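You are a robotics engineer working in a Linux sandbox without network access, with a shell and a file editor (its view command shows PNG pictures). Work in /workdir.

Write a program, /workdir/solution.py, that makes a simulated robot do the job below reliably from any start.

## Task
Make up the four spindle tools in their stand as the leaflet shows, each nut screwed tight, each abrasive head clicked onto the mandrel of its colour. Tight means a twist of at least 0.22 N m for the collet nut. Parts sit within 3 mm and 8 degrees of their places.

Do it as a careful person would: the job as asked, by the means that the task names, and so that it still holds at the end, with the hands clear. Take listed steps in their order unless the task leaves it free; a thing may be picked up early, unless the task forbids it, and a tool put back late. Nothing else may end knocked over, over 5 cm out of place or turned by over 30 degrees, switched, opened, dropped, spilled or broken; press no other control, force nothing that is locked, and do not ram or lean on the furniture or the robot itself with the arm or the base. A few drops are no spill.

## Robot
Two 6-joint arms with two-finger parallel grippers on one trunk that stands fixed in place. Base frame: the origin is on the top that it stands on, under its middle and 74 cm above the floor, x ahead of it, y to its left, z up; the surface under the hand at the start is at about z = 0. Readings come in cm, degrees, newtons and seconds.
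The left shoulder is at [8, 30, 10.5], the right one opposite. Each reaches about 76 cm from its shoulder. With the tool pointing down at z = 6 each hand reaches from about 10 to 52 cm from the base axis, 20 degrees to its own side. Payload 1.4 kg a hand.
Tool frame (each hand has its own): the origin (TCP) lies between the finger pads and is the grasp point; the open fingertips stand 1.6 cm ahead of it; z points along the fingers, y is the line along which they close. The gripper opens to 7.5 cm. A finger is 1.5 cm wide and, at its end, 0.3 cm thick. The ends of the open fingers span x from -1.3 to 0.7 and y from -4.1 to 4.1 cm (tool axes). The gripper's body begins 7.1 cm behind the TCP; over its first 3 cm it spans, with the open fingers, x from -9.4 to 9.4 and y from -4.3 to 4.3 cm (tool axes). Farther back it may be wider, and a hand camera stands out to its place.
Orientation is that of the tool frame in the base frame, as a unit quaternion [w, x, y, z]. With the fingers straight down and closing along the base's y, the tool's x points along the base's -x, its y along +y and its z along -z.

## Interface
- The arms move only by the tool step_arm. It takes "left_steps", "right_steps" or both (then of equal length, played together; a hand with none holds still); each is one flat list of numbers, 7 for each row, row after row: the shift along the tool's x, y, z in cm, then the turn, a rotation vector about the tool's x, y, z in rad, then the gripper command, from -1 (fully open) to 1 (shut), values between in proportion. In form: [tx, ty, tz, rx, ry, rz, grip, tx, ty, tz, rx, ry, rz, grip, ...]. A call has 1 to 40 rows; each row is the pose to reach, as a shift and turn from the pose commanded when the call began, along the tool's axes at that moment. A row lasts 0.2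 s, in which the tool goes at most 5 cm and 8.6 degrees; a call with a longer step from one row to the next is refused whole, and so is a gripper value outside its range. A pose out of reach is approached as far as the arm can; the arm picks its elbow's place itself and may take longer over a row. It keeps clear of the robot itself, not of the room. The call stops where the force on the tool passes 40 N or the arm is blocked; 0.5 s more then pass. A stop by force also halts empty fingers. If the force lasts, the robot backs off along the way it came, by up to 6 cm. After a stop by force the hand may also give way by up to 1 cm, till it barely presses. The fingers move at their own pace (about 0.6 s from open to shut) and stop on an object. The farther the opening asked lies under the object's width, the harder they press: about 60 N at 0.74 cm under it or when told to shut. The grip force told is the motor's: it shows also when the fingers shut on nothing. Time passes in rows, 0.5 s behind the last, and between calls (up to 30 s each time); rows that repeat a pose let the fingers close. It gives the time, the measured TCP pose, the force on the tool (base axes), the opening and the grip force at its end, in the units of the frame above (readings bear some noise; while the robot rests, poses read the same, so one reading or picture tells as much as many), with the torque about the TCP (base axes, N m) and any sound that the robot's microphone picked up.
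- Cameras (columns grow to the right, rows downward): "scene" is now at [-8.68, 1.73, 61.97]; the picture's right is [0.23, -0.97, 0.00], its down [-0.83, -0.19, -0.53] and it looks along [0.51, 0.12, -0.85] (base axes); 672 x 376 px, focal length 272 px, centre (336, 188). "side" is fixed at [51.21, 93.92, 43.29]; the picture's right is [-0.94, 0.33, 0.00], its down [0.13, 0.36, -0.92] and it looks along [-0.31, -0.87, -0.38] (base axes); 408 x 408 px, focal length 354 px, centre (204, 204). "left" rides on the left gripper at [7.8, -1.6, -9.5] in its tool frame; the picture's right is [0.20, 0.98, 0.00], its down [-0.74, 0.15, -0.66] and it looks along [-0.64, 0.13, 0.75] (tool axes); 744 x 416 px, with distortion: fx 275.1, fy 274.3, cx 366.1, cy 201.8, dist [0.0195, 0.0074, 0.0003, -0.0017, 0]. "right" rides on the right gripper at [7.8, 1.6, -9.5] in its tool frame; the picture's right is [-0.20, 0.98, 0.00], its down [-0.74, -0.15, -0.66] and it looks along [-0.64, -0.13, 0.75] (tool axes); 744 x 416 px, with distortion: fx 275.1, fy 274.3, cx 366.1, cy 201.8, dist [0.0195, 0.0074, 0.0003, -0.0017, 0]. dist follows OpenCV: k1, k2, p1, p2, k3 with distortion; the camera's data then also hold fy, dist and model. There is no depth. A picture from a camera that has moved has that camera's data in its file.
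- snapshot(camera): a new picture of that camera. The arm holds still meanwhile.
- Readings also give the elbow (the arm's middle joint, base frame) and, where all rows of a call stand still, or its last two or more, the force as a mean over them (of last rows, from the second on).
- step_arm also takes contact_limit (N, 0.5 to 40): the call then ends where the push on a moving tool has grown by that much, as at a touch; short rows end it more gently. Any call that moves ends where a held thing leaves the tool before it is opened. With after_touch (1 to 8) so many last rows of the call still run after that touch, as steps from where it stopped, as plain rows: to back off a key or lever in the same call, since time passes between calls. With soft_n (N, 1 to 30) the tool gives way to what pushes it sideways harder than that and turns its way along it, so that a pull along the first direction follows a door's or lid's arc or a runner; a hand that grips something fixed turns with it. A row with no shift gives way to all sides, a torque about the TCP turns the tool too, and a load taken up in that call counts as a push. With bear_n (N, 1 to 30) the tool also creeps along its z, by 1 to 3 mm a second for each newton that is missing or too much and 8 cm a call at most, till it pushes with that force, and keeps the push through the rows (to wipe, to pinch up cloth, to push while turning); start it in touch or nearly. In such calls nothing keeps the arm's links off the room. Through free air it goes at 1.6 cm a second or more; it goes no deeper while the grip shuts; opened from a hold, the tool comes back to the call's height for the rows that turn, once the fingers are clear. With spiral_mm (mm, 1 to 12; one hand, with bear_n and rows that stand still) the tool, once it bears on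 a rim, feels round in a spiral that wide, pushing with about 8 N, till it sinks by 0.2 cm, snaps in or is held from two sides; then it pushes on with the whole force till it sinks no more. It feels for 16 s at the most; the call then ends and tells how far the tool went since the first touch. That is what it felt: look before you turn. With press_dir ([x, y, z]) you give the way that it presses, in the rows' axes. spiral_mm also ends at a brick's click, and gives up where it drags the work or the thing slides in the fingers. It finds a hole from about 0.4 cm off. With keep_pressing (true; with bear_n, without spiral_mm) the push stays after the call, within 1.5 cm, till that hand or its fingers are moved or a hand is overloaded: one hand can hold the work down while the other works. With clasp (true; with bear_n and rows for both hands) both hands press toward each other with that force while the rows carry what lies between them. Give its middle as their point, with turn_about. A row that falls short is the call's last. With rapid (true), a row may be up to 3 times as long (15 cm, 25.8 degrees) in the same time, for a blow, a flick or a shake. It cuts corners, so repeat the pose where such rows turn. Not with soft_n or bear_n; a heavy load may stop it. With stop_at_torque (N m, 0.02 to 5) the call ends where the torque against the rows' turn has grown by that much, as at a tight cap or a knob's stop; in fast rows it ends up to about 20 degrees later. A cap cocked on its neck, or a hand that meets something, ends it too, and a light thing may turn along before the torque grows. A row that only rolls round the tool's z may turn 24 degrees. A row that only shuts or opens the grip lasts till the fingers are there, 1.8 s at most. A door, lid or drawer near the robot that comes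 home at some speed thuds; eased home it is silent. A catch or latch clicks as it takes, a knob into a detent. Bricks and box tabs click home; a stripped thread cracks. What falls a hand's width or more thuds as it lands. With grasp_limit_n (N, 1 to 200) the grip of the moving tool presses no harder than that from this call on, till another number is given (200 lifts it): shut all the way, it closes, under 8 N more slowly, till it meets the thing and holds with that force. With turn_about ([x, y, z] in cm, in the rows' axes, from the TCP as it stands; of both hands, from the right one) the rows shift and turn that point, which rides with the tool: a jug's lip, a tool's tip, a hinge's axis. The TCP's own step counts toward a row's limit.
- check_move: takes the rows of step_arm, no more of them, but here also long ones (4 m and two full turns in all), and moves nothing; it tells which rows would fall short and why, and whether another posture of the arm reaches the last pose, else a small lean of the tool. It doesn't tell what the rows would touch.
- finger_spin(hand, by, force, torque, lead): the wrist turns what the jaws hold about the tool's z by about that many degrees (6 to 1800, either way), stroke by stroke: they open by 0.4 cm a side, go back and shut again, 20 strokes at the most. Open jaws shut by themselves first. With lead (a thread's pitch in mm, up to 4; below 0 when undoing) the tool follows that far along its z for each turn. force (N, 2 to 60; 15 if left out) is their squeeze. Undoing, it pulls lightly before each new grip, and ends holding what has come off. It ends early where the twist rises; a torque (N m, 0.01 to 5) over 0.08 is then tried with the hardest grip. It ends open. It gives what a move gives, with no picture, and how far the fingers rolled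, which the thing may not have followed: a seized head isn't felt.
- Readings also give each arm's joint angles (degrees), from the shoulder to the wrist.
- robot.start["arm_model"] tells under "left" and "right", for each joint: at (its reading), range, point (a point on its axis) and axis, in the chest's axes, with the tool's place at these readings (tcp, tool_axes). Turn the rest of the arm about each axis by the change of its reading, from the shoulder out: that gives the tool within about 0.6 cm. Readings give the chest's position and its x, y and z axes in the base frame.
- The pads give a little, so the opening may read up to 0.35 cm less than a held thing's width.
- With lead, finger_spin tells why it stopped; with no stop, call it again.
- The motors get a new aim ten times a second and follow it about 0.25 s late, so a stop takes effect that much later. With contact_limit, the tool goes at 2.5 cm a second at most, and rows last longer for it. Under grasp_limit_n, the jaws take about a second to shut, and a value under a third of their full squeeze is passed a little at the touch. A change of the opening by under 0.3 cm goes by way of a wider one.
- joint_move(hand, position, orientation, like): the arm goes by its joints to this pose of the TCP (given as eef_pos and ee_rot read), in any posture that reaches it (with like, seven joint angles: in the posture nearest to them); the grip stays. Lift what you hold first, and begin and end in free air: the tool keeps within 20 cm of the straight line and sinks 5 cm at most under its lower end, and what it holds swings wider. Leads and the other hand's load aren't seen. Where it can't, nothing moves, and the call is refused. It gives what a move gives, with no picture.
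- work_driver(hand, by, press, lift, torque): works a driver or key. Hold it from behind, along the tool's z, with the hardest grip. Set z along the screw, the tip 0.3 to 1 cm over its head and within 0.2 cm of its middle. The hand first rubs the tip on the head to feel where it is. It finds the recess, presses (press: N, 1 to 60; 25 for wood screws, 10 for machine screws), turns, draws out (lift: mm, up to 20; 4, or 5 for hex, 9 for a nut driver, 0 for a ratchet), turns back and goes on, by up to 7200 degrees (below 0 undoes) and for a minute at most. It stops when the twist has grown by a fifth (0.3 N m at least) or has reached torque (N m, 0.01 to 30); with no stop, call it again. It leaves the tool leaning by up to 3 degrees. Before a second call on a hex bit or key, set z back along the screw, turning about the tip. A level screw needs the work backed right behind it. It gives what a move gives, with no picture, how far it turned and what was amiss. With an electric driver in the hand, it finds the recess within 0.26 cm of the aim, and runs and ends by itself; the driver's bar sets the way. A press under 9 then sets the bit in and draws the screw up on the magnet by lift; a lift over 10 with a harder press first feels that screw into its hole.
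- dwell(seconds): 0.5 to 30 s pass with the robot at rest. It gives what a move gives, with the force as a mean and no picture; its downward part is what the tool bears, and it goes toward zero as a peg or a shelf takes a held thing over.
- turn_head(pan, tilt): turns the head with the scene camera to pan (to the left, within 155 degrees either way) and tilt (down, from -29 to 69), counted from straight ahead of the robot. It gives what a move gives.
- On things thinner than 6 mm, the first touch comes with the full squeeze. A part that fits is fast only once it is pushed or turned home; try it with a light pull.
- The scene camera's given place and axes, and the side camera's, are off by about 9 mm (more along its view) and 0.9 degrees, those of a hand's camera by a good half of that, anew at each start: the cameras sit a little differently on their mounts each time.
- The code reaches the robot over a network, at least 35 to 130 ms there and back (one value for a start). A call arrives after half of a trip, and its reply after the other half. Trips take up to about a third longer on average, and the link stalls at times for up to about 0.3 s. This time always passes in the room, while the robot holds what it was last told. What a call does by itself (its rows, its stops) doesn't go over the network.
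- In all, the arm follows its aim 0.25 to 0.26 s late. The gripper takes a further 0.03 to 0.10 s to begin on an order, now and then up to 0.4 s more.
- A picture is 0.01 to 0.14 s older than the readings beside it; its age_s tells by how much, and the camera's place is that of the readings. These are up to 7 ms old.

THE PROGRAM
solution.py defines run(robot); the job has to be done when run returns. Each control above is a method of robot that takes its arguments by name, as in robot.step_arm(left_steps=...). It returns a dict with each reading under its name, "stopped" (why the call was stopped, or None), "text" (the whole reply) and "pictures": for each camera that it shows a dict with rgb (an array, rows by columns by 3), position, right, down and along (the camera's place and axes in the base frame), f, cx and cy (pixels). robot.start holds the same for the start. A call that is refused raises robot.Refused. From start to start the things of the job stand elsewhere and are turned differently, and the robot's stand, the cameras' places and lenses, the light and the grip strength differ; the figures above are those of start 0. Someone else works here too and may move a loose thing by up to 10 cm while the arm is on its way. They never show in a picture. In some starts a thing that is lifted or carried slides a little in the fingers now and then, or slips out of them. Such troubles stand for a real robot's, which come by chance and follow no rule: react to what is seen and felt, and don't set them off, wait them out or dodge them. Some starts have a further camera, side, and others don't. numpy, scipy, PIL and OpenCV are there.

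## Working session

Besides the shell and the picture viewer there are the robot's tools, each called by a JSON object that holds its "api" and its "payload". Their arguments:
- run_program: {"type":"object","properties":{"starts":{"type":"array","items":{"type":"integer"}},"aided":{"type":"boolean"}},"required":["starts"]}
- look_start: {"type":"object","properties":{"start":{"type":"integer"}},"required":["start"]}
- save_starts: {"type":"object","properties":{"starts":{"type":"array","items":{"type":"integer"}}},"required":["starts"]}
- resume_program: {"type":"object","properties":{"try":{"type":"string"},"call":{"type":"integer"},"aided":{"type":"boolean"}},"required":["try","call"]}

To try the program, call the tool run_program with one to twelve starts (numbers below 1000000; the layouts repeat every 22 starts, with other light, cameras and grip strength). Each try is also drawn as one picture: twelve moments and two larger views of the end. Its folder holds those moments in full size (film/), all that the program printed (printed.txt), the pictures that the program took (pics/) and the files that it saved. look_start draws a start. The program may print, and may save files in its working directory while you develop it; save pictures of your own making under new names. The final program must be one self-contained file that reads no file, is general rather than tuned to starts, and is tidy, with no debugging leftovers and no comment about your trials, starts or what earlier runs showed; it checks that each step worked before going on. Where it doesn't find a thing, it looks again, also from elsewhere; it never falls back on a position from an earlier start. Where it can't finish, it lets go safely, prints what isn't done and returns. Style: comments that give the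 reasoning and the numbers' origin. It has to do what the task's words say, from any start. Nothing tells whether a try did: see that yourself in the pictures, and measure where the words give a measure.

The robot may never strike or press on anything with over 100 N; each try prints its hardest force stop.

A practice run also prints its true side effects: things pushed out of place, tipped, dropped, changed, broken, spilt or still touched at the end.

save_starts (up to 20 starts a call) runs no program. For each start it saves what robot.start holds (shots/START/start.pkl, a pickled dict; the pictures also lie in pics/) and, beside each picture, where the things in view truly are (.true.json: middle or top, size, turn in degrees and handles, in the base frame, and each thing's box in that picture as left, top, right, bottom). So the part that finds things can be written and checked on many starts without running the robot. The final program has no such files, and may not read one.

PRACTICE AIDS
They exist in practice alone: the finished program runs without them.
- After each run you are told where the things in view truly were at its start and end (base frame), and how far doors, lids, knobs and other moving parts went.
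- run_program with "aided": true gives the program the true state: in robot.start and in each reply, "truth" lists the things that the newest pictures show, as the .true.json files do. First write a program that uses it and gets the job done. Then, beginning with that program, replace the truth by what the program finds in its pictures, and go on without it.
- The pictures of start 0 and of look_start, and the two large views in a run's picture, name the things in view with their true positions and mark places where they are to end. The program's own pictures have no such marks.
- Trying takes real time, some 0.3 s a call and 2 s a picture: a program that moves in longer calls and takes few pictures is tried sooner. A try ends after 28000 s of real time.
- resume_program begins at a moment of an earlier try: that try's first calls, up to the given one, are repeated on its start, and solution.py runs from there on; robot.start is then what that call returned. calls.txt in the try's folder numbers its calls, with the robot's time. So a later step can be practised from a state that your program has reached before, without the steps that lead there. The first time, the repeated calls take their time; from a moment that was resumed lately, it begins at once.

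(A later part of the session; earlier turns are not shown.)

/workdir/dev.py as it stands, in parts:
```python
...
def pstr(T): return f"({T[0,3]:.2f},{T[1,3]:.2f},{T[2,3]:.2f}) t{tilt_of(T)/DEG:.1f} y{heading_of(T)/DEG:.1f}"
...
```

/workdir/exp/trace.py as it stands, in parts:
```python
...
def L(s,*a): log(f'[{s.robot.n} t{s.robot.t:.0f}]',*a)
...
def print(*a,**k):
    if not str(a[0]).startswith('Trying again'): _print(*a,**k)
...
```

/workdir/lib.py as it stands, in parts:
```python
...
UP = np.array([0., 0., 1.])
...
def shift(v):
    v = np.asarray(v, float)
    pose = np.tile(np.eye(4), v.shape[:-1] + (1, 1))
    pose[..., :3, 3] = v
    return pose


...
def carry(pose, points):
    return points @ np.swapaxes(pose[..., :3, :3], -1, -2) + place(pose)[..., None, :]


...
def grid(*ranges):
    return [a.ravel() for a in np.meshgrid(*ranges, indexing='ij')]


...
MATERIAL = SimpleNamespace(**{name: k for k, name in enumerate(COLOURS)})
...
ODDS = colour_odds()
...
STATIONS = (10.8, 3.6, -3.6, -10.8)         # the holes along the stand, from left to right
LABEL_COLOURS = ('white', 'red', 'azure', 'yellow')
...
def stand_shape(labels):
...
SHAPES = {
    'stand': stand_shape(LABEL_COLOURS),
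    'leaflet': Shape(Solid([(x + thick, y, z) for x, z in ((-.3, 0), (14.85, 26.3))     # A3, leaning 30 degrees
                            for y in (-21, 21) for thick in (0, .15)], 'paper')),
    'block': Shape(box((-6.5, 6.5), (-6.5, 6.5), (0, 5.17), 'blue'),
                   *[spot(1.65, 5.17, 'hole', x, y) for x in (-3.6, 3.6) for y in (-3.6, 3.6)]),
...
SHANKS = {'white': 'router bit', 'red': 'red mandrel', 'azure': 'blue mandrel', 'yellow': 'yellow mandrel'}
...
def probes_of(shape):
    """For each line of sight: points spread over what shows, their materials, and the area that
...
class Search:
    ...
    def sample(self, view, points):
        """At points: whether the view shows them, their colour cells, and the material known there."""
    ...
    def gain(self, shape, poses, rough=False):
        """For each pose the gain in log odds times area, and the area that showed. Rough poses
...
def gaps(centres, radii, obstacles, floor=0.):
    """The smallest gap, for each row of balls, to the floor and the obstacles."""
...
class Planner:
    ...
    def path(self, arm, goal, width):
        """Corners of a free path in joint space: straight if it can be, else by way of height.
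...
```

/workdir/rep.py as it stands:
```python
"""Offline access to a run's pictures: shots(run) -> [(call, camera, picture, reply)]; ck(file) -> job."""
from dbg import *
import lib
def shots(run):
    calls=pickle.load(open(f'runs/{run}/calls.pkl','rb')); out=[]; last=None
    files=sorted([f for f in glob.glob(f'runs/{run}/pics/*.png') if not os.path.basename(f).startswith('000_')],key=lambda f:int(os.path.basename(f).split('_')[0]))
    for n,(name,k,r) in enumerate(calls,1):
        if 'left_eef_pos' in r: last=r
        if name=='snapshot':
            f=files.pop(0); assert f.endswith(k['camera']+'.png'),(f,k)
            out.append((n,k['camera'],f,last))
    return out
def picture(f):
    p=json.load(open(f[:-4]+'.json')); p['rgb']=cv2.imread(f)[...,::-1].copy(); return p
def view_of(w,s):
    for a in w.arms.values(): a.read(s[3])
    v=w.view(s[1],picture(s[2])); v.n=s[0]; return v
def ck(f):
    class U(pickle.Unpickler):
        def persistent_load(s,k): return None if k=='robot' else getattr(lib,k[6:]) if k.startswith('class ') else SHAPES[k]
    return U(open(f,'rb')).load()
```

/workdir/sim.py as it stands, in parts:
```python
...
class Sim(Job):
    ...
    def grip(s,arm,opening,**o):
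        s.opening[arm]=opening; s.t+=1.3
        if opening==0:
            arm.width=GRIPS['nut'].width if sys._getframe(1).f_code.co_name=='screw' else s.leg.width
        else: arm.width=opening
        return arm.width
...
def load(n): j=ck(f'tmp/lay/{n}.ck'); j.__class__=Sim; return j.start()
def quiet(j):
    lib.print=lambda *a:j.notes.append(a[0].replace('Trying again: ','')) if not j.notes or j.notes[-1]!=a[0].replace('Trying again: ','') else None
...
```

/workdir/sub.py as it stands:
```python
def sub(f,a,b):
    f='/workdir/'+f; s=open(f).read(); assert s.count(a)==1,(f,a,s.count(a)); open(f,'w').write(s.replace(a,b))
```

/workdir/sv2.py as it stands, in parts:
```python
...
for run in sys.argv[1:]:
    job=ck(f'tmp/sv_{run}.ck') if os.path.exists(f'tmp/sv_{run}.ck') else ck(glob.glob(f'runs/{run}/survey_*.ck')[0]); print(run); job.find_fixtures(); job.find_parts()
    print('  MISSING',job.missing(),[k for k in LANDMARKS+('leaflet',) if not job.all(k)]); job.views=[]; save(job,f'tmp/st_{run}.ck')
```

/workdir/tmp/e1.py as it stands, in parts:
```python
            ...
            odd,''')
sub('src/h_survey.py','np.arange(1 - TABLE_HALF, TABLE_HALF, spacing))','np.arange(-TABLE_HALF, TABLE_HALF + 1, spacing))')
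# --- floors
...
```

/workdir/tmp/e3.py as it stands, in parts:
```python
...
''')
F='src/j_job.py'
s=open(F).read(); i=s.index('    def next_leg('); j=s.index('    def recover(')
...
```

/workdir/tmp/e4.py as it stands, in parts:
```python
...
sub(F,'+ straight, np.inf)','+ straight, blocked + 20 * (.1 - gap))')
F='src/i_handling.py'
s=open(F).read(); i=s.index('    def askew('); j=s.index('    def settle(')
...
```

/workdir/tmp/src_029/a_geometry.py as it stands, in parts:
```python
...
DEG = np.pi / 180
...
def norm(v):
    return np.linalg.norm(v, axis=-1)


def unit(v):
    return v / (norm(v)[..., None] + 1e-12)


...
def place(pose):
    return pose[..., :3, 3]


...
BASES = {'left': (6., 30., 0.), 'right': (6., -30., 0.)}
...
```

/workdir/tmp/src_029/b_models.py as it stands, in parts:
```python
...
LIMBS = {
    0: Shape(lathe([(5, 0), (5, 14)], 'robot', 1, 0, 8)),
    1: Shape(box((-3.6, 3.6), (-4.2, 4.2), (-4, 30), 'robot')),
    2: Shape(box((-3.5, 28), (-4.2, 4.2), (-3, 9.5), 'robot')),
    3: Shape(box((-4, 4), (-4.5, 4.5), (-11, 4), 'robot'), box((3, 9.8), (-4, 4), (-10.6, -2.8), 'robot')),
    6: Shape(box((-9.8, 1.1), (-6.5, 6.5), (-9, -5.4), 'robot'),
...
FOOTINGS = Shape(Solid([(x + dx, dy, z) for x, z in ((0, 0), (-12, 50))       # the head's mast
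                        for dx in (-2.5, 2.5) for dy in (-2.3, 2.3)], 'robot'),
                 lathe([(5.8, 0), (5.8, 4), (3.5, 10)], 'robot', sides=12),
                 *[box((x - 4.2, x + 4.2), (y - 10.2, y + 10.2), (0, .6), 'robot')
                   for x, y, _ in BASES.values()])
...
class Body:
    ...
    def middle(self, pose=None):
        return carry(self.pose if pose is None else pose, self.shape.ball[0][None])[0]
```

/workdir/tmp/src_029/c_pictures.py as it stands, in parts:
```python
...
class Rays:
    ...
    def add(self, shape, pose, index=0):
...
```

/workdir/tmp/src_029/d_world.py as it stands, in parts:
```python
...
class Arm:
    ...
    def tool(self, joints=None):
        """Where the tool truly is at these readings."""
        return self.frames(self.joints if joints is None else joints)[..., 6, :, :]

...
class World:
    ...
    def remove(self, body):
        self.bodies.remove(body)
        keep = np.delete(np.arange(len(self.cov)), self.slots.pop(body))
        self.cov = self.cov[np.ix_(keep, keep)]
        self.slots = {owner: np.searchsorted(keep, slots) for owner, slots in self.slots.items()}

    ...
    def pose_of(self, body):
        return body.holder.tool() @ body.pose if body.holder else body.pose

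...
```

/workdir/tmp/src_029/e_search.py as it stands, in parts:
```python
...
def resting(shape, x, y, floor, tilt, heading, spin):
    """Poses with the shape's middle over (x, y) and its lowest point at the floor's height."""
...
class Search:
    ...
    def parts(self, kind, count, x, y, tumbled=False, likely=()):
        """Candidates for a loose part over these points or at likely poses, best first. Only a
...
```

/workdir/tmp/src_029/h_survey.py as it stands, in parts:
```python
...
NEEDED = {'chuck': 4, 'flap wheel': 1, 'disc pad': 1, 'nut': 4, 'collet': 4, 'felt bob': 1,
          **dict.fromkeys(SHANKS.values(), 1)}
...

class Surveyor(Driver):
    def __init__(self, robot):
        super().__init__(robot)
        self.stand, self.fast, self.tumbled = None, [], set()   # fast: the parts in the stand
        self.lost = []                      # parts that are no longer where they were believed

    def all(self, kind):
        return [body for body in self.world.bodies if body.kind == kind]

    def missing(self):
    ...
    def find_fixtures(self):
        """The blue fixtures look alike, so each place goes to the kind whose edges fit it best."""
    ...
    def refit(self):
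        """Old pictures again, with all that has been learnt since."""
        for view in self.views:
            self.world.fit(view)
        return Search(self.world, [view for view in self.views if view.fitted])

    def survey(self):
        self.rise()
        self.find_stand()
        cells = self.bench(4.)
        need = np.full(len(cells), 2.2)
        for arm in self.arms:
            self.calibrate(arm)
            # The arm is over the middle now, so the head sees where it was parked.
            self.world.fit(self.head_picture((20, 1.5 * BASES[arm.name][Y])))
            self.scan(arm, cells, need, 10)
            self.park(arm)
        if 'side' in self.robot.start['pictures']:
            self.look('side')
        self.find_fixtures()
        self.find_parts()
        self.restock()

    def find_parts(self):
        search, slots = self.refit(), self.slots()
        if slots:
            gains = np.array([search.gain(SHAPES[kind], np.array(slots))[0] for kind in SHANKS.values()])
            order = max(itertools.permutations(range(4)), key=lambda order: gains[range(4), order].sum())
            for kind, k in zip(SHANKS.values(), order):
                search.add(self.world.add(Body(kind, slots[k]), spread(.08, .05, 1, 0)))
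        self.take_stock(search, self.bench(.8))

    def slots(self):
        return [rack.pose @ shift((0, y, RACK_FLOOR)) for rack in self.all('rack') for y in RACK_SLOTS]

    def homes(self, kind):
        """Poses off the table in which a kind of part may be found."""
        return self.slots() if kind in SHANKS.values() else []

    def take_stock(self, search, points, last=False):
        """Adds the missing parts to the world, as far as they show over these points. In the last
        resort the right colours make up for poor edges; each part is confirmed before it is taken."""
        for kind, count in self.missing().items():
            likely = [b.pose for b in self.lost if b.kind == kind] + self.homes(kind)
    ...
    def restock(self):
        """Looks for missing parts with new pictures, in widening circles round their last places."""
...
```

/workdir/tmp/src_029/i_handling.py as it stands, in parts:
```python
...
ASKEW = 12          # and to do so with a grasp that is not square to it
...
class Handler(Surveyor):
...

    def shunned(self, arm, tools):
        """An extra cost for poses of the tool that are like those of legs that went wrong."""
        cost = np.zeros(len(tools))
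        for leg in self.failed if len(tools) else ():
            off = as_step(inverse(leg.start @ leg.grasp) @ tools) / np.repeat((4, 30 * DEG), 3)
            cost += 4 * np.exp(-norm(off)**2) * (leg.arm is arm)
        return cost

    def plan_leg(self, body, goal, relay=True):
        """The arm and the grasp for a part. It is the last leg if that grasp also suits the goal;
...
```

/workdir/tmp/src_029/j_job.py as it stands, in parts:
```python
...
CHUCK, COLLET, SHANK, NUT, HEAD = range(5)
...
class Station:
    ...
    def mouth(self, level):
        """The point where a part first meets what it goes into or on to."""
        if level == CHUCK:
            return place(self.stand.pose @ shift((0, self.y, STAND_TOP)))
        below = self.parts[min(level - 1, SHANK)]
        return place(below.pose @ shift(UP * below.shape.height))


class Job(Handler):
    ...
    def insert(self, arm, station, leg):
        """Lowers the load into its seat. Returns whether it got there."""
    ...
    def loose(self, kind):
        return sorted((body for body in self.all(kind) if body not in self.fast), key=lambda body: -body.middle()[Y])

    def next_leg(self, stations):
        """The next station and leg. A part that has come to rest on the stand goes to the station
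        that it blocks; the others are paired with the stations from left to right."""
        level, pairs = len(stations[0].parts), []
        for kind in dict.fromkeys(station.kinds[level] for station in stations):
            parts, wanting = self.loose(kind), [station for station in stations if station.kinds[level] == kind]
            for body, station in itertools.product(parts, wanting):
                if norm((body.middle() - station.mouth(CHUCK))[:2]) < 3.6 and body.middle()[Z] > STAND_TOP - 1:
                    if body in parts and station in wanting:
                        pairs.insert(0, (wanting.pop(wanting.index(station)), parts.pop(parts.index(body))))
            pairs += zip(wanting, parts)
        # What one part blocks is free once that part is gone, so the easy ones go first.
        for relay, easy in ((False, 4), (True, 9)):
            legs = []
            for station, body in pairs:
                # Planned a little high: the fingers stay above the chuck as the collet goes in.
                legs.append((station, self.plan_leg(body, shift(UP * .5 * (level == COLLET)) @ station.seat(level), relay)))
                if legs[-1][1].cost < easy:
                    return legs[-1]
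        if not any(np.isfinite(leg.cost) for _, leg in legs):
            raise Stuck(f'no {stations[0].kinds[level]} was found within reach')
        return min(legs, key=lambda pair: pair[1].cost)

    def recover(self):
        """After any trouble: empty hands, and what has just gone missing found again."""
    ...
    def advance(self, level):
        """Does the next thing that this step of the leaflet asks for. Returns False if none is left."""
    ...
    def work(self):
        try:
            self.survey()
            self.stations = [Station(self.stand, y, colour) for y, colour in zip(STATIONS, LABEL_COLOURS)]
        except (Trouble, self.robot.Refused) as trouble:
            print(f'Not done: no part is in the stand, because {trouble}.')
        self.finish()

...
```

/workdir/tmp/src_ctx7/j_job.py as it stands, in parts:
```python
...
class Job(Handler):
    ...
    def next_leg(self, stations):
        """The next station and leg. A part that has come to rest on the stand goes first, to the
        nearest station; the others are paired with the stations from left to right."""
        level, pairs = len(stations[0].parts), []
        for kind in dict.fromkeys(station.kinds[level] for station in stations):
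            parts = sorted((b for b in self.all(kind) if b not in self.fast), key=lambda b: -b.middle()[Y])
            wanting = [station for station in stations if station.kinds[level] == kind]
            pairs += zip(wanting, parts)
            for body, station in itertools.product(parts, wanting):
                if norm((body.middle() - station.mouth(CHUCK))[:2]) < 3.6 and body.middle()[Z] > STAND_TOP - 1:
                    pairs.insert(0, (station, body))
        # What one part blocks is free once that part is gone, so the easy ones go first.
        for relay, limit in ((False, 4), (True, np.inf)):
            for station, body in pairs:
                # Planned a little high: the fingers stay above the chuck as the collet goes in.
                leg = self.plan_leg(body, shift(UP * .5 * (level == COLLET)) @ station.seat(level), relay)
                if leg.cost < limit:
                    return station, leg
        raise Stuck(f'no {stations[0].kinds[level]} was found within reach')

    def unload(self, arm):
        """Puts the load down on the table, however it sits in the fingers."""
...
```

```bash
cd /workdir; export OMP_NUM_THREADS=1; python - <<'E'
from sub import sub
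sub('src/h_survey.py','''class Surveyor(Driver):
''','''def best_pairing(scores):
    """For each row of a square table its own column, so that the scores' sum is highest."""
    rows = range(len(scores))
    return max(itertools.permutations(rows), key=lambda order: np.array(scores)[rows, order].sum())


class Surveyor(Driver):
''')
sub('src/h_survey.py','''        self.stand, self.fast, self.tumbled = None, [], set()   # fast: the parts in the stand
''','''        self.stand, self.labels = None, ()
        self.fast = []                      # the parts that are in their places in the stand
        self.tumbled = set()                # kinds of which a part has fallen, and may be upside down
''')
sub('src/h_survey.py','''        self.find_fixtures()
        self.find_parts()
        self.restock()

    def find_parts(self):
        search, slots = self.refit(), self.slots()
        if slots:
            gains = np.array([search.gain(SHAPES[kind], np.array(slots))[0] for kind in SHANKS.values()])
            order = max(itertools.permutations(range(4)), key=lambda order: gains[range(4), order].sum())
            for kind, k in zip(SHANKS.values(), order):
''','''        self.find_fixtures()
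        search = self.refit()
        self.read_labels(search)
        self.find_parts(search)
        self.restock()

    def read_labels(self, search):
        """The colours of the labels on the stand, from left to right, tell which tool goes where."""
        along, up = grid(np.linspace(-2.8, 2.8, 12), (3.25, 4.8))      # below and above the lettering
        odds = np.zeros((len(STATIONS), len(LABEL_COLOURS)))
        for (k, y), view in itertools.product(enumerate(STATIONS), search.drawn):
            shown, cells, known = search.sample(view, carry(self.stand.pose, np.c_[0 * up - 3.2, y + along, up]))
            cells = cells[shown & (known != MATERIAL.grey)]
            odds[k] += [ODDS[getattr(MATERIAL, colour), cells].sum() for colour in LABEL_COLOURS]
        self.labels = [LABEL_COLOURS[k] for k in best_pairing(odds)]
        self.stand.shape = stand_shape(self.labels)

    def find_parts(self, search):
        """The shanks are too thin for an open search; they are first sought in their rack."""
        slots = self.slots()
        if slots:
            gains = [search.gain(SHAPES[kind], np.array(slots))[0] for kind in SHANKS.values()]
            for kind, k in zip(SHANKS.values(), best_pairing(gains)):
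''')
sub('src/j_job.py','zip(STATIONS, LABEL_COLOURS)]','zip(STATIONS, self.labels)]')
sub('src/i_handling.py','''    def shunned(self, arm, tools):''','''    def pinned(self, body):
        """Whether a part would take another loose one with it as it is lifted."""
        others = [(b.shape, b.pose) for b in self.world.bodies if b.kind in NEEDED and b is not body and not b.holder]
        points = carry(shift(np.outer((.7, 1.5, 2.5, 4), UP)) @ body.pose, probes_of(body.shape)[0][::10].reshape(-1, 3))
        return gaps(points, 0, others).min() < 0

    def shunned(self, arm, tools):''')
E
sed -i 's/job.find_parts()/job.find_parts(job.refit())/' sv2.py
./build.sh; cat > tmp/t7.py <<'E'
import sys; sys.path.insert(0,'/workdir')
from rep import *
import lib
bp=lib.best_pairing
def f(o):
    s=sorted(o[range(4),p].sum() for p in itertools.permutations(range(4))); print(f'best {s[-1]:.0f} second {s[-2]:.0f}',(np.diag(o)/np.sort(o-np.diag(np.diag(o)),1)[:,-1]).round(1),end=' '); return bp(o)
lib.best_pairing=f
for c in sorted(glob.glob('runs/02[789]*/survey_*.ck')):
    j=ck(c); j.read_labels(j.refit()); print(c,j.labels==list(LABEL_COLOURS),flush=True)
for n in range(22):
    j=ck(f'tmp/lay/{n}.ck'); print(n,[(b.kind,pstr(b.pose)) for b in j.world.bodies if b.kind in NEEDED and j.pinned(b)])
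E
python tmp/t7.py
```

```text
best 2576 second 1704 [169.7   8.8   6.    9.8] runs/027_start15/survey_67.ck True
best 2192 second 1641 [267.1   2.2   2.2   1.4] runs/027_start16/survey_65.ck True
best 3762 second 2274 [239.3  85.5   9.   21. ] runs/027_start17/survey_65.ck True
best 2632 second 1600 [47.5  9.   6.9  8.3] runs/027_start18/survey_60.ck True
best 2467 second 1569 [150.2   4.3   4.  171.5] runs/027_start19/survey_65.ck True
best 2167 second 1341 [265.6   7.3  10.2   8.7] runs/027_start20/survey_67.ck True
best 3927 second 2277 [183.1 542.2  14.4  27.8] runs/027_start21/survey_67.ck True
best 2441 second 1417 [56.4 15.5  7.2 20.9] runs/028_start0/survey_66.ck True
best 3354 second 2085 [290.5  37.7  20.8  16.6] runs/028_start16/survey_68.ck True
best 2974 second 1706 [72.2  9.4  3.3  6.6] runs/028_start18/survey_63.ck True
best 2650 second 1770 [148.   12.7   7.4  21.4] runs/028_start19/survey_67.ck True
best 3446 second 2177 [193.8   3.9   3.4  10.3] runs/028_start3/survey_64.ck True
best 3865 second 2244 [148.4 118.    5.9  57.6] runs/028_start5/survey_64.ck True
best 4763 second 2644 [168.7  22.1  13.8  30.6] runs/028_start7/survey_66.ck True
best 1931 second 1425 [199.8   0.7   1.6   2. ] runs/028_start9/survey_67.ck True
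best 3606 second 2220 [161.9 316.1   7.5 112.9] runs/029_start23/survey_67.ck True
best 3333 second 2105 [165.7   6.7   6.1   6.3] runs/029_start25/survey_70.ck True
best 3946 second 2505 [161.  188.2   9.3 178. ] runs/029_start27/survey_65.ck True
best 1879 second 1422 [216.9   2.3   2.9   3.8] runs/029_start31/survey_63.ck True
best 2704 second 1717 [41.9  1.9  3.7  3.7] runs/029_start32/survey_66.ck True
best 2188 second 1481 [327.2  14.4   6.1  12.9] runs/029_start33/survey_68.ck True
best 3060 second 1895 [224.7   3.4   3.5   5.1] runs/029_start34/survey_61.ck True
best 2752 second 1679 [147.   29.2   9.8  79.7] runs/029_start36/survey_68.ck True
0 []
1 []
2 []
3 []
4 []
5 []
6 []
7 []
8 []
9 [('chuck', '(22.18,47.40,0.00) t0.0 y71.7'), ('chuck', '(24.08,47.62,1.52) t82.7 y3.7')]
10 []
11 []
12 []
13 []
14 []
15 []
16 []
17 []
18 []
19 []
20 []
21 []
```

```bash
cd /workdir; export OMP_NUM_THREADS=1; python - <<'E'
from sub import sub
sub('src/i_handling.py',"        return gaps(points, 0, others).min() < 0\n","        return gaps(points, 0, others).min() < -.3           # parts that merely touch seem to overlap less\n")
sub('src/j_job.py','''                legs.append((station, self.plan_leg(body, shift(UP * .5 * (level == COLLET)) @ station.seat(level), relay)))
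                if legs[-1][1].cost < easy:
                    return legs[-1]
''','''                leg = self.plan_leg(body, shift(UP * .5 * (level == COLLET)) @ station.seat(level), relay)
                leg.cost += ASKEW * self.pinned(body)
                if leg.cost < easy:
                    return station, leg
                legs.append((station, leg))
''')
E
./build.sh; python - <<'E'
from rep import *
for f in ('tmp/lay/9.ck',glob.glob('runs/029_start31/leg_63.ck')[0]):
    j=ck(f); print([(b.kind,pstr(b.pose)) for b in j.world.bodies if b.kind in NEEDED and j.pinned(b)])
E
cat > exp/drops.py <<'E'
# ---- practice only: lets parts fall on purpose, to exercise the recovery
_rng=np.random.default_rng(int(time.time()*1000)%2**31+os.getpid()); DROPPED={}
QUOTA={'chuck':.15,'collet':.3,'nut':.25,'router bit':.7,'red mandrel':.35,'blue mandrel':.35,'yellow mandrel':.35,'flap wheel':.5,'felt bob':.7,'disc pad':.6}
_follow=Job.follow
def follow(s,arm,corners):
    b=arm.load
    if b and sys._getframe(2).f_code.co_name=='bring' and not DROPPED.get(b.kind) and _rng.random()<QUOTA[b.kind]:
        DROPPED[b.kind]=1; Q=np.vstack([np.linspace(a,c,20) for a,c in zip([arm.joints,*corners],corners)])
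        far=np.r_[0,norm(np.diff(place(arm.tool(Q)),axis=0)).cumsum()]; k=np.searchsorted(far,min(_rng.uniform(2,30),far[-1]*.8))
        _follow(s,arm,[c for c in corners[:k//20]]+[Q[k]]); L(s,'INJECT DROP',b.kind,pstr(s.world.pose_of(b)))
        s.grip(arm,arm.width+1.5); s.grip(arm,0)
    return _follow(s,arm,corners)
Job.follow=follow
def screw(s,station): station.tight=True
Job.screw=screw
CAP=3300
E
cat > dropsim.py <<'E'
"""Offline: can the planner get a fallen part home? dropsim.py seed count"""
from sim import *
TILTS={'chuck':(73,90,90,0),'collet':(0,180,90,90,77),'nut':(180,180,90),'flap wheel':(180,90,51),'felt bob':(90,90,68,118),'disc pad':(180,57,57),**{k:(90,) for k in SHANKS.values()}}
def scenario(seed):
    rng=np.random.default_rng(seed); n=rng.integers(22); j=load(n); quiet(j); level=rng.integers(5)
    order=[s for s in rng.permutation(j.stations) if len(s.kinds)>level]; st=order[0]
    def seat(s):
        l=len(s.parts); b=j.loose(s.kinds[l])[0]; b.pose=s.seat(l); s.parts.append(b); j.fast.append(b); s.tight=l>=NUT
        if l==NUT: b.pose=shift(UP*-.43)@b.pose
    for l in range(level):
        for s in j.stations: seat(s)
    b=rng.choice(j.loose(st.kinds[level])); j.world.bodies.remove(b); j.world.bodies.insert(0,b); home=b.middle(); b.pose=shift((0,-500,0))
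    for s in order[1:]: seat(s)
    others=[(o.shape,o.pose) for o in j.world.bodies if o is not b]+[(FOOTINGS,np.eye(4))]+[(LIMBS[0],shift(x)) for x in BASES.values()]
    while True:
        d=st.mouth(0)-home; p=home+unit(d)*min(rng.uniform(0,20),norm(d))+rng.normal(size=3)*6
        pose=resting(b.shape,p[0],p[1],0,rng.choice(TILTS[b.kind])*DEG,rng.uniform(0,7),rng.uniform(0,7))
        pts=carry(pose,probes_of(b.shape)[0][::5].reshape(-1,3))
        if gaps(pts,0,others,-9).min()>0.02 and -3<p[0]<place(j.all('leaflet')[0].pose)[0]+2: break
    b.pose=pose; j.tumbled.add(b.kind); return n,j,level,st,b
def attempt(seed):
    n,j,level,st,b=scenario(seed); t=time.process_time(); txt=f'{seed} L{n} {b.kind} {pstr(b.pose)} stand{place(j.stand.pose)[:2].round()}'
    for _ in range(8):
        try:
            j.recover()
            if len(st.parts)>level or not j.advance(level): break
        except Stuck as e: j.notes.append(str(e)); break
        except Trouble as e: j.notes.append(str(e))
    print('OK  ' if len(st.parts)>level else 'FAIL',txt,f'cpu{time.process_time()-t:.0f}',' '.join(j.legs),j.notes[:3],flush=True); return j,b
if __name__=='__main__':
    for seed in range(int(sys.argv[1]),int(sys.argv[2])):
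        try: attempt(seed)
        except Exception: print('CRASH',seed,traceback.format_exc()[-400:],flush=True)
E
timeout 200 python dropsim.py 0 12
```

```text
[('chuck', '(24.08,47.62,1.52) t82.7 y3.7')]
[('chuck', '(24.29,47.76,1.15) t79.8 y29.9')]
OK   0 L18 nut (17.81,32.42,2.11) t90.0 y-52.0 stand[33. 23.] cpu1 nutL-72:7 []
OK   1 L10 yellow mandrel (42.48,3.07,0.49) t90.0 y-105.9 stand[33. 12.] cpu9 yelL-84~0>(15,10,0)t90:15 yelL88:6 []
OK   2 L18 collet (46.03,18.37,0.00) t0.0 y-96.3 stand[33. 23.] cpu0 colL20:2 []
OK   3 L17 chuck (18.40,-15.15,2.28) t90.0 y24.6 stand[ 33. -17.] cpu4 chuR72>(13,9,0)t0:7 chuR24:1 []
OK   4 L15 felt bob (39.23,-19.02,1.60) t90.0 y124.7 stand[28.  3.] cpu19 felR96>(20,-16,2)t90:13 felR64>(31,30,5)t0:8 felL20:2 []
OK   5 L14 felt bob (43.37,-31.38,0.98) t68.0 y21.9 stand[28. -2.] cpu8 felR68>(31,25,5)t0:9 felL28:3 []
OK   6 L9 blue mandrel (21.15,0.82,0.49) t90.0 y-100.2 stand[28. 13.] cpu9 bluR-94~0>(9,-9,0)t90:15 bluR88:6 []
OK   7 L20 nut (37.76,-43.39,2.30) t180.0 y-88.3 stand[33.  3.] cpu25 nutR-167~0>(15,-7,2)t180:13 nutL-132>(36,31,7)t90:11 nutL68:4 []
FAIL 8 L15 collet (13.48,26.70,3.30) t180.0 y73.7 stand[28.  3.] cpu105 colL173~17>(21,-3,3)t180:14 colR-180~2>(15,-7,3)t178:13 colR-175~0>(15,-7,3)t178:13 colR-173~0>(15,-7,3)t178:13 colR-175~0>(15,-7,3)t178:13 colR-173~0>(15,-7,3)t178:13 colR-175~0>(15,-7,3)t178:13 colR-174~0>(15,-7,3)t178:13 []
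```

```bash
cd /workdir; export OMP_NUM_THREADS=1; ./build.sh dev.py exp/trace.py exp/drops.py; python replay.py 029_start25 110 | tail -5; tail -3 tmp/replay/log.txt | cut -c1-150; rm -rf tmp/bg; mkdir tmp/bg; cp lib.py sim.py dropsim.py rep.py dbg.py mont.py data.py tmp/bg/; ln -s /workdir/tmp tmp/bg/tmp; cd tmp/bg; (nohup nice -n 15 python dropsim.py 9 200 > ../drop1.txt 2>&1 &); cd /workdir
```

```text
replayed
[108 t272] see chuck H (3.33,0.00,7.99) t155.7 y99.4 share 0.89 -> (33.18,8.66,6.71) t0.2 y-0.1 tries [0.86 0.86]
  [111] left  0.06/0.21 sta483:0.76 rac27:0.59 lea113:0.96 fla92:0.73 dis125:0.65 nut48:0.88 nut52:0.96 nut45:0.93 fel28:0.71 finH119:0.96 finH128:0.7
[111 t274] see chuck H (3.33,0.00,7.99) t155.7 y99.4 share 0.89 -> (33.06,8.81,6.68) t0.2 y-0.2 tries [0.88 0.87]
```

{"api": "run_program", "payload": {"starts": [24,26,28,35,37,39,42,43]}}

```text
start 24: the program ran to its end; ended at 2682 s after 1142 calls; force stops 0; side effects: none; picture: runs/030_start24/film.png
truly, at the start (base frame, cm): collet chuck middle [56.7, 29.9, 4.8], turned -16.0 degrees; spring collet middle [12.4, 21.9, 1.7], turned 5.0 degrees; router bit middle [32.5, -39.3, 4.9], turned -90.0 degrees; collet chuck middle [25.6, -17.4, 4.8], turned 63.0 degrees; spring collet middle [34.9, 31.0, 1.7], turned 93.0 degrees; red mandrel middle [32.5, -30.3, 4.6], turned -90.0 degrees; collet chuck middle [38.9, -9.0, 4.8], turned 110.0 degrees; spring collet middle [44.9, -7.2, 1.7], turned 62.0 degrees; blue mandrel middle [32.5, -43.8, 4.6], turned -90.0 degrees; collet chuck middle [20.8, -3.4, 4.8], turned 52.0 degrees; spring collet middle [11.1, -1.5, 1.7], turned -138.0 degrees; yellow mandrel middle [32.5, -34.8, 4.6], turned -90.0 degrees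; collet nut middle [24.7, -34.9, 1.2], turned -133.0 degrees; collet nut middle [48.1, -38.3, 1.2], turned 71.0 degrees; flap wheel middle [19.0, -53.3, 1.9], turned 98.0 degrees; collet nut middle [37.4, -53.0, 1.2], turned -145.0 degrees
truly, at the end (base frame, cm): collet chuck middle [33.1, 3.3, 6.2], turned -90.0 degrees; spring collet middle [32.9, -3.9, 10.5], turned 180.0 degrees; router bit middle [19.0, -9.6, 0.5], turned -25.0 degrees; collet chuck middle [33.0, -18.3, 6.2], turned 90.0 degrees; spring collet middle [33.1, 3.3, 10.5], turned 54.0 degrees; red mandrel middle [32.9, -3.9, 11.8], turned -63.0 degrees; collet chuck middle [33.0, -11.1, 6.2], turned 90.0 degrees; spring collet middle [33.0, -18.3, 10.5], turned 27.0 degrees; blue mandrel middle [33.0, -11.2, 11.8], turned 48.0 degrees; collet chuck middle [33.0, -3.8, 6.2], turned 92.0 degrees; spring collet middle [33.0, -11.1, 10.5], turned 169.0 degrees; yellow mandrel middle [33.0, -18.3, 11.8], turned 98.0 degrees; collet nut middle [33.0, -3.8, 11.8], turned -13.0 degrees; collet nut middle [33.0, -11.1, 11.8], turned 133.0 degrees; flap wheel middle [60.5, -74.3, 2.1], turned -57.0 degrees; collet nut middle [37.4, -53.0, 1.2], turned -145.0 degrees
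Leaving this step: no router bit was found within reach.
Not done: the router bit tool still lacks its router bit, nut.
Not done: the flap wheel tool still lacks its flap wheel.
Not done: the felt bob tool still lacks its felt bob.
Not done: the disc pad tool still lacks its disc pad.
parts [2, 4, 4, 4] tight 3
calls 1142 cpu=851 rss=398 18 troubles ['263:the router bit slipped out of the fingers', '263:lose router bit', '304:the blue mandrel slipped out of the fingers', '304:lose blue mandrel', '325:the yellow mandrel slipped out of the fingers']

start 26: the program ran to its end; ended at 1257 s after 613 calls; force stops 0; side effects: none; picture: runs/030_start26/film.png
truly, at the start (base frame, cm): collet chuck middle [51.7, 33.1, 4.8], turned -110.0 degrees; spring collet middle [24.6, 26.0, 1.7], turned -162.0 degrees; router bit middle [32.5, -9.3, 4.9], turned -90.0 degrees; collet chuck middle [30.9, 66.2, 4.8], turned 16.0 degrees; spring collet middle [23.3, 66.8, 1.7], turned -113.0 degrees; red mandrel middle [32.5, -0.3, 4.6], turned -90.0 degrees; collet chuck middle [43.5, 22.3, 4.8], turned -133.0 degrees; spring collet middle [46.8, 56.6, 1.7], turned -88.0 degrees; blue mandrel middle [32.5, -13.8, 4.6], turned -90.0 degrees; collet chuck middle [32.9, 40.3, 4.5], turned 113.0 degrees; spring collet middle [8.9, 44.5, 1.7], turned -15.0 degrees; yellow mandrel middle [32.5, -4.8, 4.6], turned -90.0 degrees; collet nut middle [27.6, 15.5, 1.2], turned 131.0 degrees; collet nut middle [46.9, 3.0, 1.2], turned -3.0 degrees; flap wheel middle [13.9, 16.6, 1.9], turned 19.0 degrees; collet nut middle [45.9, -21.9, 1.2], turned -69.0 degrees
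truly, at the end (base frame, cm): collet chuck middle [33.0, 19.0, 6.2], turned -90.0 degrees; spring collet middle [33.0, 11.6, 10.5], turned -131.0 degrees; router bit middle [33.0, 33.4, 12.1], turned 32.0 degrees; collet chuck middle [33.0, 33.3, 6.2], turned -91.0 degrees; spring collet middle [33.0, 33.4, 10.5], turned -154.0 degrees; red mandrel middle [32.9, 26.1, 11.8], turned -50.0 degrees; collet chuck middle [32.9, 11.6, 6.2], turned -90.0 degrees; spring collet middle [32.9, 26.1, 10.5], turned -98.0 degrees; blue mandrel middle [23.0, -12.1, 0.5], turned 76.0 degrees; collet chuck middle [32.9, 26.1, 6.2], turned 90.0 degrees; spring collet middle [33.0, 19.0, 10.5], turned -142.0 degrees; yellow mandrel middle [32.9, 11.6, 11.8], turned -115.0 degrees; collet nut middle [33.0, 33.3, 11.8], turned 16.0 degrees; collet nut middle [32.9, 26.1, 11.8], turned 5.0 degrees; flap wheel middle [32.8, 26.1, 16.7], turned 25.0 degrees; collet nut middle [45.9, -21.9, 1.2], turned -69.0 degrees
Leaving this step: no blue mandrel was found within reach.
Not done: the felt bob tool still lacks its blue mandrel, nut, felt bob.
parts [4, 5, 2, 5] tight 3
calls 613 cpu=303 rss=380 22 troubles ['169:the collet slipped out of the fingers', '169:lose collet', '277:the router bit slipped out of the fingers', '277:lose router bit', '318:the blue mandrel slipped out of the fingers']

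start 28: the program ran to its end; ended at 2062 s after 927 calls; force stops 0; side effects: none; picture: runs/030_start28/film.png
truly, at the start (base frame, cm): collet chuck middle [24.8, 17.9, 4.8], turned 79.0 degrees; spring collet middle [39.3, 43.8, 1.7], turned -127.0 degrees; router bit middle [32.5, -29.3, 4.9], turned -90.0 degrees; collet chuck middle [49.5, 23.5, 4.8], turned -158.0 degrees; spring collet middle [48.7, 34.1, 1.7], turned -151.0 degrees; red mandrel middle [32.5, -20.3, 4.6], turned -90.0 degrees; collet chuck middle [41.7, 17.8, 4.8], turned 25.0 degrees; spring collet middle [26.7, 8.6, 1.7], turned 175.0 degrees; blue mandrel middle [32.5, -33.8, 4.6], turned -90.0 degrees; collet chuck middle [12.2, 12.2, 4.8], turned 150.0 degrees; spring collet middle [45.9, 41.8, 1.7], turned -64.0 degrees; yellow mandrel middle [32.5, -24.8, 4.6], turned -90.0 degrees; collet nut middle [17.6, -12.7, 1.2], turned -30.0 degrees; collet nut middle [26.3, 0.9, 1.2], turned -58.0 degrees; flap wheel middle [45.3, -6.9, 1.9], turned -8.0 degrees; collet nut middle [23.5, -24.8, 1.2], turned 34.0 degrees
truly, at the end (base frame, cm): collet chuck middle [33.0, 6.0, 6.2], turned 89.0 degrees; spring collet middle [33.0, 13.3, 10.5], turned 176.0 degrees; router bit middle [33.0, 13.3, 12.1], turned -18.0 degrees; collet chuck middle [33.0, 13.3, 6.2], turned 89.0 degrees; spring collet middle [33.0, -1.2, 10.5], turned -114.0 degrees; red mandrel middle [12.8, 8.4, 0.5], turned 90.0 degrees; collet chuck middle [33.0, -1.2, 6.2], turned -89.0 degrees; spring collet middle [32.9, -8.3, 10.5], turned 132.0 degrees; blue mandrel middle [33.0, -1.2, 11.8], turned -28.0 degrees; collet chuck middle [32.9, -8.2, 6.2], turned 90.0 degrees; spring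 collet middle [33.0, 6.0, 10.5], turned -117.0 degrees; yellow mandrel middle [32.9, -8.3, 11.8], turned -130.0 degrees; collet nut middle [33.0, 13.3, 11.8], turned 13.0 degrees; collet nut middle [55.6, 68.8, 1.7], turned 102.0 degrees; flap wheel middle [45.3, -6.9, 1.9], turned -8.0 degrees; collet nut middle [33.0, -1.2, 11.8], turned 25.0 degrees
Leaving this step: no red mandrel was found within reach.
Not done: the flap wheel tool still lacks its red mandrel, nut, flap wheel.
parts [4, 2, 5, 5] tight 3
calls 927 cpu=322 rss=375 18 troubles ['210:the collet slipped out of the fingers', '210:lose collet', '308:the red mandrel slipped out of the fingers', '308:lose red mandrel', '378:there is no sure way to the red mandrel']

start 35: the program ran to its end; ended at 2080 s after 977 calls; force stops 0; side effects: none; picture: runs/030_start35/film.png
truly, at the start (base frame, cm): collet chuck middle [52.2, 50.0, 4.8], turned 127.0 degrees; spring collet middle [13.3, 55.9, 1.7], turned 159.0 degrees; router bit middle [32.5, -9.3, 4.9], turned -90.0 degrees; collet chuck middle [19.7, 37.1, 4.8], turned -22.0 degrees; spring collet middle [41.9, 61.3, 1.7], turned -115.0 degrees; red mandrel middle [32.5, -0.3, 4.6], turned -90.0 degrees; collet chuck middle [43.7, 30.5, 4.8], turned -160.0 degrees; spring collet middle [24.1, 18.8, 1.7], turned 145.0 degrees; blue mandrel middle [32.5, -13.8, 4.6], turned -90.0 degrees; collet chuck middle [32.8, 73.2, 4.8], turned 67.0 degrees; spring collet middle [39.7, 38.1, 1.7], turned 139.0 degrees; yellow mandrel middle [32.5, -4.8, 4.6], turned -90.0 degrees; collet nut middle [9.1, -0.9, 1.2], turned -104.0 degrees; collet nut middle [17.1, -6.3, 1.2], turned -172.0 degrees; flap wheel middle [48.5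, 9.0, 1.9], turned 32.0 degrees; collet nut middle [23.4, -22.8, 1.2], turned 173.0 degrees
truly, at the end (base frame, cm): collet chuck middle [33.0, 26.1, 6.2], turned 90.0 degrees; spring collet middle [33.0, 26.1, 10.5], turned -50.0 degrees; router bit middle [39.0, 12.4, 0.5], turned -159.0 degrees; collet chuck middle [33.0, 18.8, 6.2], turned -90.0 degrees; spring collet middle [33.0, 33.3, 10.5], turned -149.0 degrees; red mandrel middle [33.0, 26.1, 11.8], turned -48.0 degrees; collet chuck middle [33.0, 11.7, 6.2], turned 92.0 degrees; spring collet middle [33.0, 11.8, 10.5], turned 114.0 degrees; blue mandrel middle [33.0, 18.8, 11.8], turned -81.0 degrees; collet chuck middle [33.1, 33.2, 6.2], turned 91.0 degrees; spring collet middle [33.0, 18.8, 10.5], turned 114.0 degrees; yellow mandrel middle [33.0, 11.8, 11.8], turned -108.0 degrees; collet nut middle [33.0, 26.1, 11.8], turned -57.0 degrees; collet nut middle [33.0, 18.8, 11.8], turned -102.0 degrees; flap wheel middle [32.9, 26.1, 16.7], turned -2.0 degrees; collet nut middle [23.4, -22.8, 1.2], turned 173.0 degrees
Leaving this step: no router bit was found within reach.
Not done: the router bit tool still lacks its router bit, nut.
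Not done: the disc pad tool still lacks its disc pad.
parts [2, 5, 5, 4] tight 3
calls 977 cpu=535 rss=382 27 troubles ['212:the collet slipped out of the fingers', '212:lose collet', '294:the router bit slipped out of the fingers', '294:lose router bit', '380:there is no sure way to the router bit']

start 37: the program ran to its end; ended at 1656 s after 688 calls; force stops 0; side effects: none; picture: runs/030_start37/film.png
truly, at the start (base frame, cm): collet chuck middle [44.0, 15.7, 4.8], turned 72.0 degrees; spring collet middle [48.4, 29.8, 1.7], turned 109.0 degrees; router bit middle [27.5, -29.3, 4.9], turned -90.0 degrees; collet chuck middle [10.8, 5.2, 4.8], turned -70.0 degrees; spring collet middle [26.4, 43.2, 1.7], turned 126.0 degrees; red mandrel middle [27.5, -20.3, 4.6], turned -90.0 degrees; collet chuck middle [16.1, 34.0, 4.8], turned -75.0 degrees; spring collet middle [19.6, 45.3, 1.7], turned 113.0 degrees; blue mandrel middle [27.5, -33.8, 4.6], turned -90.0 degrees; collet chuck middle [19.6, 23.2, 5.6], turned -176.0 degrees; spring collet middle [28.4, 19.5, 2.1], turned 3.0 degrees; yellow mandrel middle [27.5, -24.8, 4.6], turned -90.0 degrees; collet nut middle [39.7, -11.5, 1.2], turned 166.0 degrees; collet nut middle [5.2, -11.4, 1.2], turned 31.0 degrees; flap wheel middle [45.0, -25.0, 1.9], turned 70.0 degrees; collet nut middle [25.9, -50.2, 1.2], turned 81.0 degrees
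truly, at the end (base frame, cm): collet chuck middle [28.0, -1.2, 6.2], turned -92.0 degrees; spring collet middle [28.0, -1.2, 10.5], turned 45.0 degrees; router bit middle [27.9, 13.2, 12.1], turned -42.0 degrees; collet chuck middle [28.0, -8.4, 6.2], turned -92.0 degrees; spring collet middle [27.9, 6.2, 10.5], turned 43.0 degrees; red mandrel middle [12.9, -7.9, 0.5], turned 149.0 degrees; collet chuck middle [28.0, 13.2, 6.2], turned -88.0 degrees; spring collet middle [28.0, 13.2, 10.5], turned 58.0 degrees; blue mandrel middle [31.3, -15.2, 0.5], turned 110.0 degrees; collet chuck middle [27.9, 6.2, 6.2], turned 90.0 degrees; spring collet middle [28.0, -8.3, 10.5], turned 26.0 degrees; yellow mandrel middle [19.0, -11.5, 0.5], turned -150.0 degrees; collet nut middle [39.7, -11.5, 1.2], turned 166.0 degrees; collet nut middle [5.2, -11.4, 1.2], turned 31.0 degrees; flap wheel middle [45.0, -25.0, 1.9], turned 70.0 degrees; collet nut middle [25.9, -50.2, 1.2], turned 81.0 degrees
Leaving this step: no red mandrel was found within reach.
Not done: the flap wheel tool still lacks its red mandrel, nut, flap wheel.
Not done: the felt bob tool still lacks its blue mandrel, nut, felt bob.
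Not done: the disc pad tool still lacks its yellow mandrel, nut, disc pad.
parts [4, 2, 2, 2] tight 1
calls 688 cpu=388 rss=397 39 troubles ['152:the chuck slipped out of the fingers', '152:lose chuck', '177:lose chuck', '177:the chuck is not where it was', '189:lose nut']

start 39: the program ran to its end; ended at 861 s after 402 calls; force stops 0; side effects: none; picture: runs/030_start39/film.png
truly, at the start (base frame, cm): collet chuck middle [30.2, 25.3, 4.8], turned -169.0 degrees; spring collet middle [49.8, 1.2, 1.7], turned -172.0 degrees; router bit middle [32.5, -49.3, 4.9], turned -90.0 degrees; collet chuck middle [11.9, -15.2, 4.8], turned 117.0 degrees; spring collet middle [49.3, -6.3, 1.7], turned 134.0 degrees; red mandrel middle [32.5, -40.3, 4.6], turned -90.0 degrees; collet chuck middle [21.4, -7.1, 4.8], turned 0.0 degrees; spring collet middle [39.5, -27.1, 1.7], turned -44.0 degrees; blue mandrel middle [32.5, -53.8, 4.6], turned -90.0 degrees; collet chuck middle [11.2, 14.8, 4.8], turned 3.0 degrees; spring collet middle [47.4, 9.2, 1.7], turned 7.0 degrees; yellow mandrel middle [32.5, -44.8, 4.6], turned -90.0 degrees; collet nut middle [27.4, -17.8, 1.2], turned 18.0 degrees; collet nut middle [10.6, -50.8, 1.2], turned -141.0 degrees; flap wheel middle [20.1, -39.3, 1.9], turned -24.0 degrees; collet nut middle [48.8, -55.7, 1.2], turned -100.0 degrees
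truly, at the end (base frame, cm): collet chuck middle [32.9, -6.7, 6.2], turned 90.0 degrees; spring collet middle [33.0, -13.9, 10.5], turned -150.0 degrees; router bit middle [12.7, 8.4, 0.5], turned 92.0 degrees; collet chuck middle [33.0, -28.2, 6.2], turned 90.0 degrees; spring collet middle [33.0, -21.1, 10.5], turned 151.0 degrees; red mandrel middle [33.0, -13.9, 11.8], turned -49.0 degrees; collet chuck middle [33.0, -21.1, 6.2], turned -90.0 degrees; spring collet middle [33.0, -28.3, 10.5], turned -41.0 degrees; blue mandrel middle [33.5, -41.3, 3.5], turned 97.0 degrees; collet chuck middle [32.9, -13.8, 6.2], turned -90.0 degrees; spring collet middle [32.9, -6.8, 10.5], turned -20.0 degrees; yellow mandrel middle [33.0, -28.3, 11.8], turned 17.0 degrees; collet nut middle [27.4, -17.8, 1.2], turned 18.0 degrees; collet nut middle [10.6, -50.8, 1.2], turned -141.0 degrees; flap wheel middle [20.1, -39.3, 1.9], turned -24.0 degrees; collet nut middle [48.8, -55.7, 1.2], turned -100.0 degrees
Not done: the router bit tool still lacks its router bit, nut.
Not done: the flap wheel tool still lacks its nut, flap wheel.
Not done: the felt bob tool still lacks its blue mandrel, nut, felt bob.
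Not done: the disc pad tool still lacks its nut, disc pad.
parts [2, 3, 2, 3] tight 0
calls 402 cpu=309 rss=333 74 troubles ['196:the collet slipped out of the fingers', '196:lose collet', '278:the router bit slipped out of the fingers', '278:lose router bit', '318:the blue mandrel slipped out of the fingers']

start 42: the program ran to its end; ended at 1108 s after 593 calls; force stops 0; side effects: none; picture: runs/030_start42/film.png
truly, at the start (base frame, cm): collet chuck middle [44.9, 30.6, 4.8], turned 146.0 degrees; spring collet middle [51.6, 15.2, 1.7], turned -158.0 degrees; router bit middle [32.5, -29.3, 4.9], turned -90.0 degrees; collet chuck middle [25.2, 18.2, 4.8], turned -80.0 degrees; spring collet middle [24.3, 35.3, 2.5], turned 99.0 degrees; red mandrel middle [32.5, -20.3, 4.6], turned -90.0 degrees; collet chuck middle [41.2, 41.4, 4.8], turned -73.0 degrees; blue mandrel middle [32.5, -33.8, 4.6], turned -90.0 degrees; collet chuck middle [47.1, 9.0, 4.8], turned -174.0 degrees; spring collet middle [23.4, -5.5, 1.7], turned -102.0 degrees; yellow mandrel middle [32.5, -24.8, 4.6], turned -90.0 degrees; collet nut middle [45.6, 1.3, 1.2], turned -54.0 degrees; collet nut middle [22.1, -14.2, 1.2], turned 94.0 degrees; flap wheel middle [23.6, -20.8, 1.9], turned -174.0 degrees; collet nut middle [3.3, -12.1, 1.2], turned 85.0 degrees; felt bob middle [26.4, -45.7, 2.5], turned 171.0 degrees
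truly, at the end (base frame, cm): collet chuck middle [33.0, -1.1, 6.2], turned 91.0 degrees; router bit middle [33.0, 13.3, 12.1], turned -14.0 degrees; collet chuck middle [33.0, 6.2, 6.2], turned -91.0 degrees; spring collet middle [33.0, 13.2, 10.5], turned 40.0 degrees; red mandrel middle [33.0, 6.2, 11.8], turned 19.0 degrees; collet chuck middle [33.0, 13.3, 6.2], turned -90.0 degrees; blue mandrel middle [33.0, -1.2, 11.8], turned 89.0 degrees; collet chuck middle [33.0, -8.3, 6.2], turned 92.0 degrees; spring collet middle [33.0, -8.2, 10.5], turned -111.0 degrees; yellow mandrel middle [33.0, -8.3, 11.8], turned -59.0 degrees; collet nut middle [33.0, 13.3, 11.8], turned -108.0 degrees; collet nut middle [33.0, -1.1, 11.8], turned 143.0 degrees; flap wheel middle [32.9, 6.3, 16.7], turned -139.0 degrees; collet nut middle [33.0, 6.2, 11.8], turned 163.0 degrees; felt bob middle [32.9, -1.3, 17.3], turned -58.0 degrees; collet nut middle [33.0, -8.3, 11.8], turned 46.0 degrees
parts [4, 5, 5, 5] tight 4
calls 593 cpu=225 rss=375 8 troubles ['97:the chuck slipped out of the fingers', '97:lose chuck', '214:the collet slipped out of the fingers', '214:lose collet', '345:the blue mandrel slipped out of the fingers']

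start 43: the program ran to its end; ended at 2305 s after 902 calls; force stops 0; side effects: none; picture: runs/030_start43/film.png
truly, at the start (base frame, cm): collet chuck middle [38.4, 34.5, 4.8], turned -6.0 degrees; spring collet middle [17.2, 20.6, 1.7], turned -174.0 degrees; router bit middle [32.5, -39.3, 4.9], turned -90.0 degrees; collet chuck middle [40.7, 0.7, 4.8], turned -135.0 degrees; spring collet middle [24.9, -17.3, 1.7], turned 170.0 degrees; red mandrel middle [32.5, -30.3, 4.6], turned -90.0 degrees; collet chuck middle [44.5, 9.4, 4.8], turned 63.0 degrees; spring collet middle [55.6, 18.4, 1.7], turned 133.0 degrees; blue mandrel middle [32.5, -43.8, 4.6], turned -90.0 degrees; collet chuck middle [38.7, -9.8, 4.8], turned 172.0 degrees; spring collet middle [22.3, -11.1, 1.7], turned -117.0 degrees; yellow mandrel middle [32.5, -34.8, 4.6], turned -90.0 degrees; collet nut middle [6.2, -49.6, 1.2], turned -47.0 degrees; collet nut middle [45.9, -52.7, 1.2], turned 149.0 degrees; flap wheel middle [39.8, -28.2, 2.7], turned 114.0 degrees; collet nut middle [19.5, -49.0, 1.2], turned -52.0 degrees
truly, at the end (base frame, cm): 
Leaving this step: no router bit was found within reach.
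Not done: the router bit tool still lacks its router bit, nut.
Not done: the flap wheel tool still lacks its flap wheel.
Not done: the felt bob tool still lacks its felt bob.
Not done: the disc pad tool still lacks its yellow mandrel, nut, disc pad.
parts [2, 4, 4, 2] tight 2
calls 902 cpu=891 rss=387 25 troubles ['207:the collet slipped out of the fingers', '207:lose collet', '270:the router bit slipped out of the fingers', '270:lose router bit', '332:the yellow mandrel slipped out of the fingers']
```

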